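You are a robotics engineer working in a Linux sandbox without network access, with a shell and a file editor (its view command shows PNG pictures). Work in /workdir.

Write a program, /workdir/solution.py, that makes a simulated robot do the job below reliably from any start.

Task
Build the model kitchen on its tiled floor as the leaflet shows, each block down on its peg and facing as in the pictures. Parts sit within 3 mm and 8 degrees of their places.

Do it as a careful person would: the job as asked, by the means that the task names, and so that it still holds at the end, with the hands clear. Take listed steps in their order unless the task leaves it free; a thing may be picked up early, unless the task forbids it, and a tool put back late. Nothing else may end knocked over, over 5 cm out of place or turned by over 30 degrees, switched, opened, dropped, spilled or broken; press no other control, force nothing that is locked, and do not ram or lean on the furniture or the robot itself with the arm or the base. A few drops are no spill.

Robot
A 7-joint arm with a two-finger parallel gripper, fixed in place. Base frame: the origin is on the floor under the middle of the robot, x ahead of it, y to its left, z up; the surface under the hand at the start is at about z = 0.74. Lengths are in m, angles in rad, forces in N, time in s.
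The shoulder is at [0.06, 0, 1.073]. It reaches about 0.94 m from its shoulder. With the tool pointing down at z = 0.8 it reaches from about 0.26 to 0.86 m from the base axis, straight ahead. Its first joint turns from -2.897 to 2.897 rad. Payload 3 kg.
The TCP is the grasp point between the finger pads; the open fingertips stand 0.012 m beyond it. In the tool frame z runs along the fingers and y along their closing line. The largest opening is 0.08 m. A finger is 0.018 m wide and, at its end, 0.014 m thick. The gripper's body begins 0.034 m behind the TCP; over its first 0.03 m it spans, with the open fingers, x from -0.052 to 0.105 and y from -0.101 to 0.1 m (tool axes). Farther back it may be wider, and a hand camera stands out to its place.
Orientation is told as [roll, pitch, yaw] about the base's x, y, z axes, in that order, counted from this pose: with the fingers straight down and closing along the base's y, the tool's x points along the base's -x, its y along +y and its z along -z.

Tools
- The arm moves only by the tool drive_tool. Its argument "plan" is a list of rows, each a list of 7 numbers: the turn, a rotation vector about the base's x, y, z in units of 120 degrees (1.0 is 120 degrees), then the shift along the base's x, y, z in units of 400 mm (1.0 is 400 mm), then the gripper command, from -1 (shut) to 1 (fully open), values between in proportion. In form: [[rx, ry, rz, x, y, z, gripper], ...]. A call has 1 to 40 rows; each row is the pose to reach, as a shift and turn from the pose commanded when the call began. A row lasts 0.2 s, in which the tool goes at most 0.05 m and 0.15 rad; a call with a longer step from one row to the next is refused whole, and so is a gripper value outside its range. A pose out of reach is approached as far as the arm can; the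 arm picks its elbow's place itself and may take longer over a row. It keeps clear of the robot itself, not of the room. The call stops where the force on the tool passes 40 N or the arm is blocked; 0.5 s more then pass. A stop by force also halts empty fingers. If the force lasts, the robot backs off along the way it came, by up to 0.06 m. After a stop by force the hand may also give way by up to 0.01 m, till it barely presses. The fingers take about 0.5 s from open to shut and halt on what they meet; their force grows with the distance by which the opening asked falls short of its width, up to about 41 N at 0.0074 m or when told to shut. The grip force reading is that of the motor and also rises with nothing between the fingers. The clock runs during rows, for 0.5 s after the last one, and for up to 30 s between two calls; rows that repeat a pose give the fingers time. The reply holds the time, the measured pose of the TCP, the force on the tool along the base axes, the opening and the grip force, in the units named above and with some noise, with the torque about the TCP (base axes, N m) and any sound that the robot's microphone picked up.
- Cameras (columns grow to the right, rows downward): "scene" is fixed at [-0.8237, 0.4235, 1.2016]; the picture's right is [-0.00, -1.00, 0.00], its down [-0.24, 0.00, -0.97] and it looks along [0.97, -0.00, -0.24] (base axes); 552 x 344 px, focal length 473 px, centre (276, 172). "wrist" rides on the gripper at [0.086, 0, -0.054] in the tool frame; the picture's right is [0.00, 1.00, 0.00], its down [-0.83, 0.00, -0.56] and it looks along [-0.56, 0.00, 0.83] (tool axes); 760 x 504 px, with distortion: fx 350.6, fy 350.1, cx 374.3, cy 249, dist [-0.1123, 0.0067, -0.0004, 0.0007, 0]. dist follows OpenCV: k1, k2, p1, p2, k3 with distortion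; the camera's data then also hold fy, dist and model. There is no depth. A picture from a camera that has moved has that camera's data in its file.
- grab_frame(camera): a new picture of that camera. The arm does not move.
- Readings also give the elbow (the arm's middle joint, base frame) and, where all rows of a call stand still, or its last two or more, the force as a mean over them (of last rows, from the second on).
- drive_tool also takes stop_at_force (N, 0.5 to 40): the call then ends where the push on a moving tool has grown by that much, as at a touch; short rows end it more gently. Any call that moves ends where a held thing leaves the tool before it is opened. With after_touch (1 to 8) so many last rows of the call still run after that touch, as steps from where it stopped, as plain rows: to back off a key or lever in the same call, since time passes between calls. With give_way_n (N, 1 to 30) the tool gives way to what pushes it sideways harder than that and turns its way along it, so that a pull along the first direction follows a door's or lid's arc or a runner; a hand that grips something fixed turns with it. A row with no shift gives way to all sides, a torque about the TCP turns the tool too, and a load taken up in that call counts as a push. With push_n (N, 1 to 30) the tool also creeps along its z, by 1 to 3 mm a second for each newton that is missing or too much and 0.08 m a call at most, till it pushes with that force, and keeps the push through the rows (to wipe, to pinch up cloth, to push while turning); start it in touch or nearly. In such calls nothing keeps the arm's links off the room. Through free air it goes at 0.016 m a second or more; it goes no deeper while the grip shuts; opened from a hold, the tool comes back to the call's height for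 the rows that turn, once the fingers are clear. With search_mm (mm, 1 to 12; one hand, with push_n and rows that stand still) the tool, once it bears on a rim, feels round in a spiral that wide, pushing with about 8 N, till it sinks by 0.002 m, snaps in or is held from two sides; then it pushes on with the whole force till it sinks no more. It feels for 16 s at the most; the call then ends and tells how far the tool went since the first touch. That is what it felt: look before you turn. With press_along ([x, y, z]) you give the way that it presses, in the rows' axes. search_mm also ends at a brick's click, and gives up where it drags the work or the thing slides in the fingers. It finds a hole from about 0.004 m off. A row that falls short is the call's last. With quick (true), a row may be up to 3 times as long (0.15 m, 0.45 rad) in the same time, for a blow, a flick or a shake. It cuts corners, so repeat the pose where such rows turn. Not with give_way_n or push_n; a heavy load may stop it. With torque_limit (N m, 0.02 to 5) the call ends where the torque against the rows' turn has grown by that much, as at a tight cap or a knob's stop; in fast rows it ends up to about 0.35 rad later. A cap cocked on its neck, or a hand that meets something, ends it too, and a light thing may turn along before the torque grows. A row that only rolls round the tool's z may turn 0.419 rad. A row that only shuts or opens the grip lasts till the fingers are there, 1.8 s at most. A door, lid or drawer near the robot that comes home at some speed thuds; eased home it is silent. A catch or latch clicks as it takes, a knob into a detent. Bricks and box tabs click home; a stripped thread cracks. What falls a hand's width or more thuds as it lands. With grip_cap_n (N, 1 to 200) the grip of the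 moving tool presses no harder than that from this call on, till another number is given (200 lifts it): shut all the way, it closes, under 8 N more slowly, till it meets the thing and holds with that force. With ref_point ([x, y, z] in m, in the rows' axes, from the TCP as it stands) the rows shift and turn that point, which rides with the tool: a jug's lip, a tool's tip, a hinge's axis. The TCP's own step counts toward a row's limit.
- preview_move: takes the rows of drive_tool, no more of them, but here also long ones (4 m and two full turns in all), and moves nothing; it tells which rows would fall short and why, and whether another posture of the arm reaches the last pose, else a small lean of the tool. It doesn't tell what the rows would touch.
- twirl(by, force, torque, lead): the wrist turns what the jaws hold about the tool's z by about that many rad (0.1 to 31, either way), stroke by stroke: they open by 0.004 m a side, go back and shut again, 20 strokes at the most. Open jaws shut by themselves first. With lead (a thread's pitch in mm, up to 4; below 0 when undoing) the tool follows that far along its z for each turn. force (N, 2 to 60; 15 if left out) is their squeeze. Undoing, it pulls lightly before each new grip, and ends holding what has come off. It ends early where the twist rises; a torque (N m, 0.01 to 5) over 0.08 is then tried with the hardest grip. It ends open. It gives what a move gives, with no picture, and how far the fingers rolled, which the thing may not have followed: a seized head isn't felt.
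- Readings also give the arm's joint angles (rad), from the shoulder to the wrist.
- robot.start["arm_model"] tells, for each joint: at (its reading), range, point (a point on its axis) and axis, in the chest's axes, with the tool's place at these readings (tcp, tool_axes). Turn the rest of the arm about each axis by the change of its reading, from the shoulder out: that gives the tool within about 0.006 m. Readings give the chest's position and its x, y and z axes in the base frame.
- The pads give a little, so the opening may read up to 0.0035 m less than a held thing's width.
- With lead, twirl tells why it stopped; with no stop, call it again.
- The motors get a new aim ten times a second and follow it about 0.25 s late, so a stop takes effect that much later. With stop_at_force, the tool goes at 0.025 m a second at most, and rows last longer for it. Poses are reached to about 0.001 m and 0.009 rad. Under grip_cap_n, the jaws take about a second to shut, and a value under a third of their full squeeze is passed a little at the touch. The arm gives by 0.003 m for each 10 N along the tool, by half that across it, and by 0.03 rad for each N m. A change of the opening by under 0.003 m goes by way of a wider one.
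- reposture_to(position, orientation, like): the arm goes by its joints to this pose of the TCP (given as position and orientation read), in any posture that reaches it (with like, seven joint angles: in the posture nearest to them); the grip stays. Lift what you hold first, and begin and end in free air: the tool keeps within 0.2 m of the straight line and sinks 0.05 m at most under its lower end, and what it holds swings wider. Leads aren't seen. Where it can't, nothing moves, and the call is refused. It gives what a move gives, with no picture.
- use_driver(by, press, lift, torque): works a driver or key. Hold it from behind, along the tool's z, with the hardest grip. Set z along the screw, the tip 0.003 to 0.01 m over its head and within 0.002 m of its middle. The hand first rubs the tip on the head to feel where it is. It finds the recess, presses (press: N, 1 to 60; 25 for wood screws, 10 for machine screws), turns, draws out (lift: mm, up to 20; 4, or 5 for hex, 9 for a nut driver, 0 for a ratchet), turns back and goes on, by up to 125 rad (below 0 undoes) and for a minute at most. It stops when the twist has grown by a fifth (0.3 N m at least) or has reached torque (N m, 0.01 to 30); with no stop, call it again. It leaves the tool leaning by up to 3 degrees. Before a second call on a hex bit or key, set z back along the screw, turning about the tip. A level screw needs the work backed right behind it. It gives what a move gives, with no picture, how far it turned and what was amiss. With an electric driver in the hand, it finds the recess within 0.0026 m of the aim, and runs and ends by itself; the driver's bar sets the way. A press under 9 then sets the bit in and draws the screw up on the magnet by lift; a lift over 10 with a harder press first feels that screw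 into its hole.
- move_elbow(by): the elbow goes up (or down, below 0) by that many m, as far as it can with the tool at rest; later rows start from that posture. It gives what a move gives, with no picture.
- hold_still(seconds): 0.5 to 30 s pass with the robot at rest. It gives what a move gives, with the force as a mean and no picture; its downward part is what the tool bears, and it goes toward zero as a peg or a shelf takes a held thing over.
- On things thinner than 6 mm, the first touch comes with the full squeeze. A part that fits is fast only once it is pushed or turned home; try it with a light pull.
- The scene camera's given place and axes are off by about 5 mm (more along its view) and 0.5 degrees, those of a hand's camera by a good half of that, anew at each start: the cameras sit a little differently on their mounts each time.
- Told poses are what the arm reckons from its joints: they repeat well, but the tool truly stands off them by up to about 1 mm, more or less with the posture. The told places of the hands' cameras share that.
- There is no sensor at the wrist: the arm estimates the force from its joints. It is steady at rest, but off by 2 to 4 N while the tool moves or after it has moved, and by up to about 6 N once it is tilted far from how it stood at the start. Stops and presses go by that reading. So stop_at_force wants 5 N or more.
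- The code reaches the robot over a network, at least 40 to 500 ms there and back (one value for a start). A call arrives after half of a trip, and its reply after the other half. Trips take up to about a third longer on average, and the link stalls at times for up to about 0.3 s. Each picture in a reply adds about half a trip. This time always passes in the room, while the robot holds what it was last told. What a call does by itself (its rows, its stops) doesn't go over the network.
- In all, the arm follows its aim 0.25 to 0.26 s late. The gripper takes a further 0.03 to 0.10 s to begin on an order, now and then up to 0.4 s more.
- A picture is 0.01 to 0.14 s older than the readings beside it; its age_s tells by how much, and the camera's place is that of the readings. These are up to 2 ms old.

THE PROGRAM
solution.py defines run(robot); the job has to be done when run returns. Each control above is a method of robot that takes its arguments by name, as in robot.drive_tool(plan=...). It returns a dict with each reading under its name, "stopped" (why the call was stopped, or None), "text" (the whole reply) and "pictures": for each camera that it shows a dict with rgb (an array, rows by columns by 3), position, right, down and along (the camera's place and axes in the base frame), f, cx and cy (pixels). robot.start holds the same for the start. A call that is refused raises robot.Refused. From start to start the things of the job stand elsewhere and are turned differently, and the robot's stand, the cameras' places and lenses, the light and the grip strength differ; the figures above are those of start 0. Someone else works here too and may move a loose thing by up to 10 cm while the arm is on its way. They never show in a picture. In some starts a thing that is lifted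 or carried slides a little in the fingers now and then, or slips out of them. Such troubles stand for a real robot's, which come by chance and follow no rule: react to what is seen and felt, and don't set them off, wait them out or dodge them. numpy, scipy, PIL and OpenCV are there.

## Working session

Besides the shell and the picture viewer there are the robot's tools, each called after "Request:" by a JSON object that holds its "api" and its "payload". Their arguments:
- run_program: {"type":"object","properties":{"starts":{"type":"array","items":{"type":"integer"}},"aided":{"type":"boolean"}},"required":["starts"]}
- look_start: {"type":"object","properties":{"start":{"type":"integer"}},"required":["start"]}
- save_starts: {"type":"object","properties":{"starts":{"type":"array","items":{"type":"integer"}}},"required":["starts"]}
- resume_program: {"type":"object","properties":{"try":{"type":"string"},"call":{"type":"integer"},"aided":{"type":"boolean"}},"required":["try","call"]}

Start 0 reads:
t: 0.0
position: [0.3835, 0.2971, 1.0121]
orientation: [0.0, 0.0, 0.0]
contact_force: [0.0, 0.0, 0.0]
ft_torque: [0.0, 0.0, 0.0]
width: 0.08
grip_force: 0.1
joint angles: [0.73, -0.248, 0.014, 2.508, 0.003, 0.881, 0.74]
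elbow: [0.061, 0.0018, 1.4]
chest position: [-0.0, 0.0, 1.0732]
chest axes: [[1.0, 0.0, 0.0], [0.0, 1.0, 0.0], [0.0, 0.0, 1.0]]
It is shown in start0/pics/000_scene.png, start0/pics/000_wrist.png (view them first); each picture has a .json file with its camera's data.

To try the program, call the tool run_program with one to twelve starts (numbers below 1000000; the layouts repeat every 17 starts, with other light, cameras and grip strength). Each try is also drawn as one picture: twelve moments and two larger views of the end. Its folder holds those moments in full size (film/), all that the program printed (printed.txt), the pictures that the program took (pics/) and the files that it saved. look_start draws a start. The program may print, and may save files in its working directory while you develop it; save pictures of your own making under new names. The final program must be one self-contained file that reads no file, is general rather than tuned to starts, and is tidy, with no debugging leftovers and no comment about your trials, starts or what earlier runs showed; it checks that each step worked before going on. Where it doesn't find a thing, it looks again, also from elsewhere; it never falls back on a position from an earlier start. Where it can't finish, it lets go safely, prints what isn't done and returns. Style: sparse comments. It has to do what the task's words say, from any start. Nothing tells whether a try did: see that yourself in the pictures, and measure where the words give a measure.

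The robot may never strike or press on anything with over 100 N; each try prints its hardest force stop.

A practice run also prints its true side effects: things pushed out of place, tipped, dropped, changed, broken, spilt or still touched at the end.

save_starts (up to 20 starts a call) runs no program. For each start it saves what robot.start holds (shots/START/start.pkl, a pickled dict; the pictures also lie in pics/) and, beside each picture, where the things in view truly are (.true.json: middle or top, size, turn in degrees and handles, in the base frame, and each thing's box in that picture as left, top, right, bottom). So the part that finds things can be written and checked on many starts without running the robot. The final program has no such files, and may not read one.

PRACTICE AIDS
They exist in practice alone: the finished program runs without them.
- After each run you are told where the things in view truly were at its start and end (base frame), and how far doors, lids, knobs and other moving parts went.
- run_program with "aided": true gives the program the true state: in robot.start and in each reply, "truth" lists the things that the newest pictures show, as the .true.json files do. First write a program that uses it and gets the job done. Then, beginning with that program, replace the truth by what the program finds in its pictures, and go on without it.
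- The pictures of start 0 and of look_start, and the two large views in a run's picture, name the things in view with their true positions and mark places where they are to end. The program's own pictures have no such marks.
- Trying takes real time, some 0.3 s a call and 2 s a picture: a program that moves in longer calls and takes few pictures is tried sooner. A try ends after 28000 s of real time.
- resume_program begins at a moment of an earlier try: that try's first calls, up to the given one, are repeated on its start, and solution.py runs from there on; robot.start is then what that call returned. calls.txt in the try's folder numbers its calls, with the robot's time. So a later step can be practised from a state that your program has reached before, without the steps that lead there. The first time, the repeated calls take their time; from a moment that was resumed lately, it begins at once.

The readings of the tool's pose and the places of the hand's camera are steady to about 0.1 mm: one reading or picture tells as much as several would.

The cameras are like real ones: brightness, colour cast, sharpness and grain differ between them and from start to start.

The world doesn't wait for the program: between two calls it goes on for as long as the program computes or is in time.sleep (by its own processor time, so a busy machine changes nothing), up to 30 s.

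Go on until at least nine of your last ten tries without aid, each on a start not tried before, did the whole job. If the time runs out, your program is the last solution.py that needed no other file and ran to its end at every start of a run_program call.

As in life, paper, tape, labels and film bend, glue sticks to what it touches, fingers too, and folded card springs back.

```bash
cd /workdir; ls -laR . | head -50; cat start0/pics/*.json; nproc; python3 -V; pip list 2>/dev/null
```

```text
.:
total 16
drwxr-xr-x  4 agent agent 4096 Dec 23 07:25 .
drwxr-xr-x 22 root  root  4096 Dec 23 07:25 ..
drwxr-xr-x  2 agent agent 4096 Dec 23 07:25 pics
drwxr-xr-x  3 agent agent 4096 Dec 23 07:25 start0

./pics:
total 8
drwxr-xr-x 2 agent agent 4096 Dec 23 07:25 .
drwxr-xr-x 4 agent agent 4096 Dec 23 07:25 ..

./start0:
total 12
drwxr-xr-x 3 agent agent 4096 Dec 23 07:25 .
drwxr-xr-x 4 agent agent 4096 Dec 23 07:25 ..
drwxr-xr-x 2 agent agent 4096 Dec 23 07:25 pics

./start0/pics:
total 804
drwxr-xr-x 2 agent agent   4096 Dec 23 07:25 .
drwxr-xr-x 3 agent agent   4096 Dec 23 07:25 ..
-rw-r--r-- 1 agent agent    197 Jan  1  1970 000_scene.json
-rw-r--r-- 1 agent agent 295951 Jan  1  1970 000_scene.png
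-rw-r--r-- 1 agent agent    271 Jan  1  1970 000_wrist.json
-rw-r--r-- 1 agent agent 505500 Jan  1  1970 000_wrist.png
{"position": [-0.8237, 0.4235, 1.2016], "right": [-0.0037, -1.0, 0.0], "down": [-0.2445, 0.0009, -0.9696], "along": [0.9696, -0.0035, -0.2445], "f": 472.6, "cx": 276.0, "cy": 172.0, "age_s": 0.033}{"position": [0.2964, 0.2966, 1.0667], "right": [0.0004, 1.0, 0.0011], "down": [0.826, -0.0009, 0.5637], "along": [0.5637, 0.0007, -0.826], "f": 350.6, "cx": 374.3, "cy": 249.0, "fy": 350.1, "dist": [-0.1123, 0.0067, -0.0004, 0.0007, 0], "model": "radial", "age_s": 0.05}2
Python 3.13.15
```

View /workdir/start0/pics/000_scene.png

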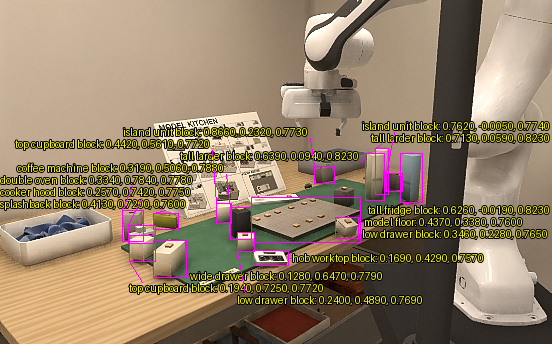

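View /workdir/start0/pics/000_wrist.png

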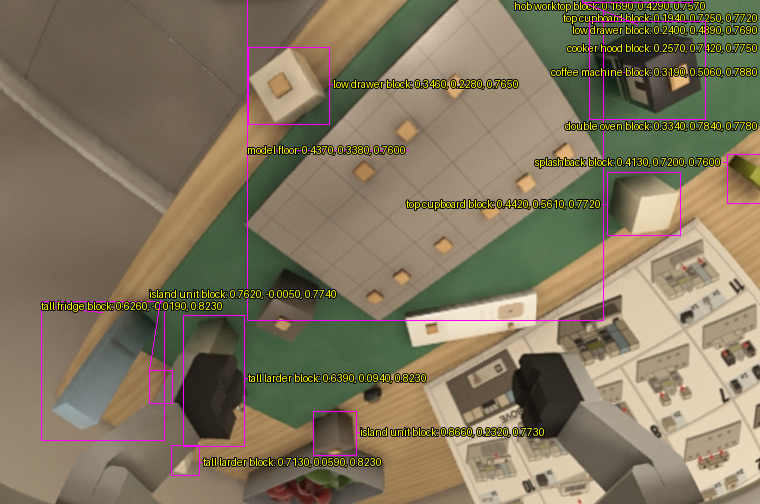

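Request:
{"api": "save_starts", "payload": {"starts": [0,1,2,3,4,5,6,7,8,9,10,11,12,13,14,15,16]}}

```text
shots/0: start.pkl, pics/000_scene.true.json, pics/000_wrist.true.json
shots/1: start.pkl, pics/000_scene.true.json, pics/000_wrist.true.json
shots/2: start.pkl, pics/000_scene.true.json, pics/000_wrist.true.json
shots/3: start.pkl, pics/000_scene.true.json, pics/000_wrist.true.json
shots/4: start.pkl, pics/000_scene.true.json, pics/000_wrist.true.json
shots/5: start.pkl, pics/000_scene.true.json, pics/000_wrist.true.json
shots/6: start.pkl, pics/000_scene.true.json, pics/000_wrist.true.json
shots/7: start.pkl, pics/000_scene.true.json, pics/000_wrist.true.json
shots/8: start.pkl, pics/000_scene.true.json, pics/000_wrist.true.json
shots/9: start.pkl, pics/000_scene.true.json, pics/000_wrist.true.json
shots/10: start.pkl, pics/000_scene.true.json, pics/000_wrist.true.json
shots/11: start.pkl, pics/000_scene.true.json, pics/000_wrist.true.json
shots/12: start.pkl, pics/000_scene.true.json, pics/000_wrist.true.json
shots/13: start.pkl, pics/000_scene.true.json, pics/000_wrist.true.json
shots/14: start.pkl, pics/000_scene.true.json, pics/000_wrist.true.json
shots/15: start.pkl, pics/000_scene.true.json, pics/000_wrist.true.json
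shots/16: start.pkl, pics/000_scene.true.json, pics/000_wrist.true.json
```

```bash
cd /workdir; ls -R . | head -80; python3 -c "
import numpy, scipy, cv2, PIL
print(numpy.__version__, scipy.__version__, cv2.__version__, PIL.__version__)"; free -g; which gcc g++ cc; python3 -c "import torch" ; python3 -c "import matplotlib"; python3 -c "import sklearn"; python3 -c "import numba"
```

```text
.:
pics
shots
start0

./pics:

./shots:
0
1
10
11
12
13
14
15
16
2
3
4
5
6
7
8
9

./shots/0:
pics
start.pkl

./shots/0/pics:
000_scene.json
000_scene.png
000_scene.true.json
000_wrist.json
000_wrist.png
000_wrist.true.json

./shots/1:
pics
start.pkl

./shots/1/pics:
000_scene.json
000_scene.png
000_scene.true.json
000_wrist.json
000_wrist.png
000_wrist.true.json

./shots/10:
pics
start.pkl

./shots/10/pics:
000_scene.json
000_scene.png
000_scene.true.json
000_wrist.json
000_wrist.png
000_wrist.true.json

./shots/11:
pics
start.pkl

./shots/11/pics:
000_scene.json
000_scene.png
000_scene.true.json
000_wrist.json
000_wrist.png
000_wrist.true.json

./shots/12:
pics
start.pkl

./shots/12/pics:
000_scene.json
2.3.5 1.16.1 4.12.0 12.3.0
               total        used        free      shared  buff/cache   available
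Mem:               3           0           3           0           0           3
Swap:              0           0           0which: no gcc in (/usr/local/sbin:/usr/local/bin:/usr/sbin:/usr/bin:/sbin:/bin)
which: no g++ in (/usr/local/sbin:/usr/local/bin:/usr/sbin:/usr/bin:/sbin:/bin)
which: no cc in (/usr/local/sbin:/usr/local/bin:/usr/sbin:/usr/bin:/sbin:/bin)
Traceback (most recent call last):
  File "<string>", line 1, in <module>
    import torch
ModuleNotFoundError: No module named 'torch'
Traceback (most recent call last):
  File "<string>", line 1, in <module>
    import matplotlib
ModuleNotFoundError: No module named 'matplotlib'
Traceback (most recent call last):
  File "<string>", line 1, in <module>
    import sklearn
ModuleNotFoundError: No module named 'sklearn'
Traceback (most recent call last):
  File "<string>", line 1, in <module>
    import numba
ModuleNotFoundError: No module named 'numba'
```

```bash
cd /workdir; cat shots/0/pics/000_scene.true.json; echo; echo; cat shots/0/pics/000_wrist.true.json; echo; python3 -c "
import pickle
s=pickle.load(open('shots/0/start.pkl','rb'))
for k,v in s.items():
    if k=='pictures':
        for c,p in v.items(): print(c,{a:(b if a!='rgb' else b.shape) for a,b in p.items()})
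    else: print(k,v)
"
```

```text
{"time_s": 0.0, "things": [{"name": "model floor", "centre": [0.437, 0.338, 0.76], "size": [0.29, 0.19, 0.021], "yaw": -45.0, "tilt": 0, "foot_top_z": [0.75, 0.771], "box": [251, 197, 360, 242]}, {"name": "wide drawer block", "centre": [0.128, 0.647, 0.779], "size": [0.072, 0.04, 0.058], "yaw": 165.0, "tilt": 0, "foot_top_z": [0.75, 0.808], "box": [153, 240, 186, 277]}, {"name": "hob worktop block", "centre": [0.169, 0.429, 0.757], "size": [0.072, 0.04, 0.016], "yaw": -75.0, "tilt": 15, "foot_top_z": [0.74, 0.774], "box": [253, 250, 288, 265]}, {"name": "splashback block", "centre": [0.413, 0.72, 0.76], "size": [0.072, 0.014, 0.04], "yaw": -111.0, "tilt": 0, "foot_top_z": [0.74, 0.78], "box": [153, 213, 178, 229]}, {"name": "cooker hood block", "centre": [0.257, 0.742, 0.775], "size": [0.058, 0.022, 0.05], "yaw": -52.0, "tilt": 0, "foot_top_z": [0.75, 0.8], "box": [128, 225, 155, 243]}, {"name": "low drawer block", "centre": [0.346, 0.228, 0.765], "size": [0.04, 0.04, 0.039], "yaw": -149.0, "tilt": 18, "foot_top_z": [0.74, 0.789], "box": [335, 217, 358, 238]}, {"name": "double oven block", "centre": [0.334, 0.784, 0.778], "size": [0.04, 0.04, 0.076], "yaw": 89.0, "tilt": 0, "foot_top_z": [0.74, 0.816], "box": [122, 210, 143, 241]}, {"name": "top cupboard block", "centre": [0.194, 0.725, 0.772], "size": [0.04, 0.04, 0.044], "yaw": -27.0, "tilt": 0, "foot_top_z": [0.75, 0.794], "box": [129, 235, 155, 261]}, {"name": "tall larder block", "centre": [0.639, 0.094, 0.823], "size": [0.04, 0.04, 0.147], "yaw": -76.0, "tilt": 0, "foot_top_z": [0.75, 0.897], "box": [365, 153, 384, 200]}, {"name": "low drawer block", "centre": [0.24, 0.489, 0.769], "size": [0.04, 0.04, 0.039], "yaw": -178.0, "tilt": 0, "foot_top_z": [0.75, 0.789], "box": [237, 232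, 254, 251]}, {"name": "coffee machine block", "centre": [0.319, 0.506, 0.788], "size": [0.04, 0.04, 0.076], "yaw": 33.0, "tilt": 0, "foot_top_z": [0.75, 0.826], "box": [230, 207, 251, 239]}, {"name": "top cupboard block", "centre": [0.442, 0.561, 0.772], "size": [0.04, 0.04, 0.044], "yaw": -171.0, "tilt": 0, "foot_top_z": [0.75, 0.794], "box": [216, 203, 231, 223]}, {"name": "tall larder block", "centre": [0.713, 0.059, 0.823], "size": [0.04, 0.04, 0.147], "yaw": 73.0, "tilt": 0, "foot_top_z": [0.75, 0.897], "box": [375, 148, 388, 194]}, {"name": "tall fridge block", "centre": [0.626, -0.019, 0.823], "size": [0.04, 0.04, 0.147], "yaw": -149.0, "tilt": 0, "foot_top_z": [0.75, 0.897], "box": [400, 153, 422, 202]}, {"name": "island unit block", "centre": [0.762, -0.005, 0.774], "size": [0.05, 0.046, 0.057], "yaw": -45.0, "tilt": 14, "foot_top_z": [0.74, 0.807], "box": [386, 173, 402, 191]}, {"name": "island unit block", "centre": [0.866, 0.232, 0.773], "size": [0.05, 0.046, 0.057], "yaw": 122.0, "tilt": 15, "foot_top_z": [0.74, 0.807], "box": [314, 166, 334, 183]}]}

{"time_s": 0.0, "things": [{"name": "model floor", "centre": [0.437, 0.338, 0.76], "size": [0.29, 0.19, 0.021], "yaw": -45.0, "tilt": 0, "foot_top_z": [0.75, 0.771], "box": [247, -21, 603, 320]}, {"name": "wide drawer block", "centre": [0.128, 0.647, 0.779], "size": [0.072, 0.04, 0.058], "yaw": 165.0, "tilt": 0, "foot_top_z": [0.75, 0.808]}, {"name": "hob worktop block", "centre": [0.169, 0.429, 0.757], "size": [0.072, 0.04, 0.016], "yaw": -75.0, "tilt": 15, "foot_top_z": [0.74, 0.774], "box": [514, -139, 602, -99]}, {"name": "splashback block", "centre": [0.413, 0.72, 0.76], "size": [0.072, 0.014, 0.04], "yaw": -111.0, "tilt": 0, "foot_top_z": [0.74, 0.78], "box": [727, 154, 785, 203]}, {"name": "cooker hood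 block", "centre": [0.257, 0.742, 0.775], "size": [0.058, 0.022, 0.05], "yaw": -52.0, "tilt": 0, "foot_top_z": [0.75, 0.8], "box": [771, 6, 828, 89]}, {"name": "low drawer block", "centre": [0.346, 0.228, 0.765], "size": [0.04, 0.04, 0.039], "yaw": -149.0, "tilt": 18, "foot_top_z": [0.74, 0.789], "box": [248, 47, 329, 124]}, {"name": "double oven block", "centre": [0.334, 0.784, 0.778], "size": [0.04, 0.04, 0.076], "yaw": 89.0, "tilt": 0, "foot_top_z": [0.74, 0.816], "box": [781, 91, 842, 161]}, {"name": "top cupboard block", "centre": [0.194, 0.725, 0.772], "size": [0.04, 0.04, 0.044], "yaw": -27.0, "tilt": 0, "foot_top_z": [0.75, 0.794], "box": [772, -36, 808, 22]}, {"name": "tall larder block", "centre": [0.639, 0.094, 0.823], "size": [0.04, 0.04, 0.147], "yaw": -76.0, "tilt": 0, "foot_top_z": [0.75, 0.897], "box": [183, 315, 244, 446]}, {"name": "low drawer block", "centre": [0.24, 0.489, 0.769], "size": [0.04, 0.04, 0.039], "yaw": -178.0, "tilt": 0, "foot_top_z": [0.75, 0.789], "box": [582, -90, 692, 2]}, {"name": "coffee machine block", "centre": [0.319, 0.506, 0.788], "size": [0.04, 0.04, 0.076], "yaw": 33.0, "tilt": 0, "foot_top_z": [0.75, 0.826], "box": [589, 21, 705, 119]}, {"name": "top cupboard block", "centre": [0.442, 0.561, 0.772], "size": [0.04, 0.04, 0.044], "yaw": -171.0, "tilt": 0, "foot_top_z": [0.75, 0.794], "box": [607, 172, 680, 235]}, {"name": "tall larder block", "centre": [0.713, 0.059, 0.823], "size": [0.04, 0.04, 0.147], "yaw": 73.0, "tilt": 0, "foot_top_z": [0.75, 0.897], "box": [171, 445, 199, 475]}, {"name": "tall fridge block", "centre": [0.626, -0.019, 0.823], "size": [0.04, 0.04, 0.147], "yaw": -149.0, "tilt": 0, "foot_top_z": [0.75, 0.897], "box": [41, 301, 164, 440]}, {"name": "island unit block", "centre": [0.762, -0.005, 0.774], "size":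 [0.05, 0.046, 0.057], "yaw": -45.0, "tilt": 14, "foot_top_z": [0.74, 0.807], "box": [149, 370, 172, 403]}, {"name": "island unit block", "centre": [0.866, 0.232, 0.773], "size": [0.05, 0.046, 0.057], "yaw": 122.0, "tilt": 15, "foot_top_z": [0.74, 0.807], "box": [313, 411, 356, 455]}]}
stopped None
text t: 0.0
position: [0.3835, 0.2971, 1.0121]
orientation: [0.0, 0.0, 0.0]
contact_force: [0.0, 0.0, 0.0]
ft_torque: [0.0, 0.0, 0.0]
width: 0.08
grip_force: 0.1
joint angles: [0.73, -0.248, 0.014, 2.508, 0.003, 0.881, 0.74]
elbow: [0.061, 0.0018, 1.4]
chest position: [-0.0, 0.0, 1.0732]
chest axes: [[1.0, 0.0, 0.0], [0.0, 1.0, 0.0], [0.0, 0.0, 1.0]]
t 0.0
position [0.3835, 0.2971, 1.0121]
orientation [0.0, 0.0, 0.0]
contact_force [0.0, 0.0, 0.0]
ft_torque [0.0, 0.0, 0.0]
width 0.08
grip_force 0.1
joint angles [0.73, -0.248, 0.014, 2.508, 0.003, 0.881, 0.74]
elbow [0.061, 0.0018, 1.4]
chest position [-0.0, 0.0, 1.0732]
chest axes [[1.0, 0.0, 0.0], [0.0, 1.0, 0.0], [0.0, 0.0, 1.0]]
scene {'position': array([-0.8237,  0.4235,  1.2016]), 'right': array([-0.0037, -1.    ,  0.    ]), 'down': array([-2.445e-01,  9.000e-04, -9.696e-01]), 'along': array([ 0.9696, -0.0035, -0.2445]), 'f': 472.6, 'cx': 276.0, 'cy': 172.0, 'age_s': 0.033, 'rgb': (344, 552, 3)}
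wrist {'position': array([0.2964, 0.2966, 1.0667]), 'right': array([4.0e-04, 1.0e+00, 1.1e-03]), 'down': array([ 0.826 , -0.0009,  0.5637]), 'along': array([ 5.637e-01,  7.000e-04, -8.260e-01]), 'f': 350.6, 'cx': 374.3, 'cy': 249.0, 'fy': 350.1, 'dist': array([-0.1123,  0.0067, -0.0004,  0.0007,  0.    ]), 'model': 'radial', 'age_s': 0.05, 'rgb': (504, 760, 3)}
arm_model {'at': [0.7292, -0.24784, 0.01361, 2.50821, 0.00419, 0.88069, 0.7395], 'range': [[-2.86234, 2.86234], [-1.72788, 1.72788], [-2.86234, 2.86234], [0.10472, 3.03687], [-2.86234, 2.86234], [-0.57596, 3.12414], [-3.64774, 2.07694]], 'point': [[0.06, 0.0, 0.0], [0.06, 0.0, 0.0], [0.0022, -0.0517, 0.3063], [0.0611, 0.0025, 0.3266], [0.3185, 0.2378, 0.146], [0.3185, 0.2378, 0.146], [0.3835, 0.2972, 0.039]], 'axis': [[0.0, 0.0, 1.0], [-0.6663, 0.7457, 0.0], [-0.183, -0.1635, 0.9694], [-0.6761, 0.7368, -0.0033], [0.5699, 0.5201, -0.6361], [-0.6741, 0.7386, -0.0001], [0.0005, 0.0003, -1.0]], 'slides': [False, False, False, False, False, False, False], 'tcp': [0.3835, 0.2972, -0.061], 'tool_axes': [[-1.0, -0.0003, -0.0004], [-0.0003, 1.0, 0.0003], [0.0005, 0.0003, -1.0]]}
```

View /workdir/shots/0/pics/000_wrist.png

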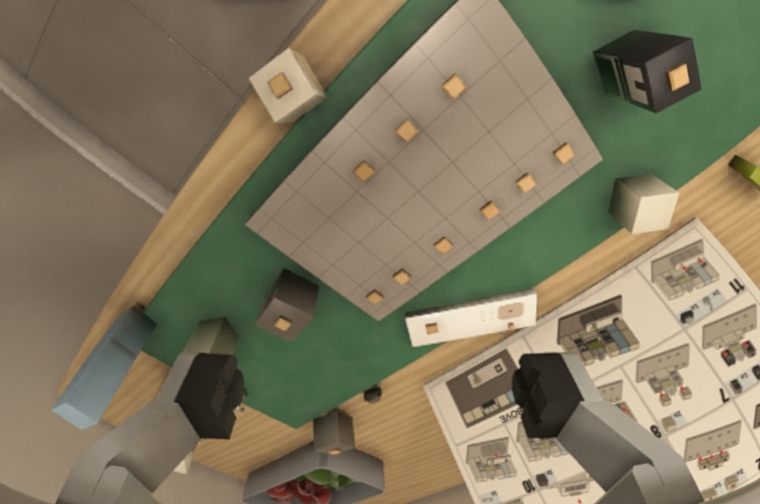

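Request:
{"api": "look_start", "payload": {"start": 1}}

```text
t: 0.0
position: [0.2581, 0.3267, 1.0045]
orientation: [0.002, -0.002, 0.002]
contact_force: [0.0, 0.0, 0.0]
ft_torque: [0.0, 0.0, 0.0]
width: 0.08
grip_force: 0.0
joint angles: [1.011, -0.421, 0.016, 2.69, 0.009, 0.871, 1.018]
elbow: [0.0301, -0.0451, 1.395]
chest position: [0.0, -0.0001, 1.0731]
chest axes: [[1.0, 0.0, 0.0], [0.0, 1.0, 0.0], [0.0, 0.0, 1.0]]
pictures: runs/002_start1/pics/000_scene.png, runs/002_start1/pics/000_wrist.png
```

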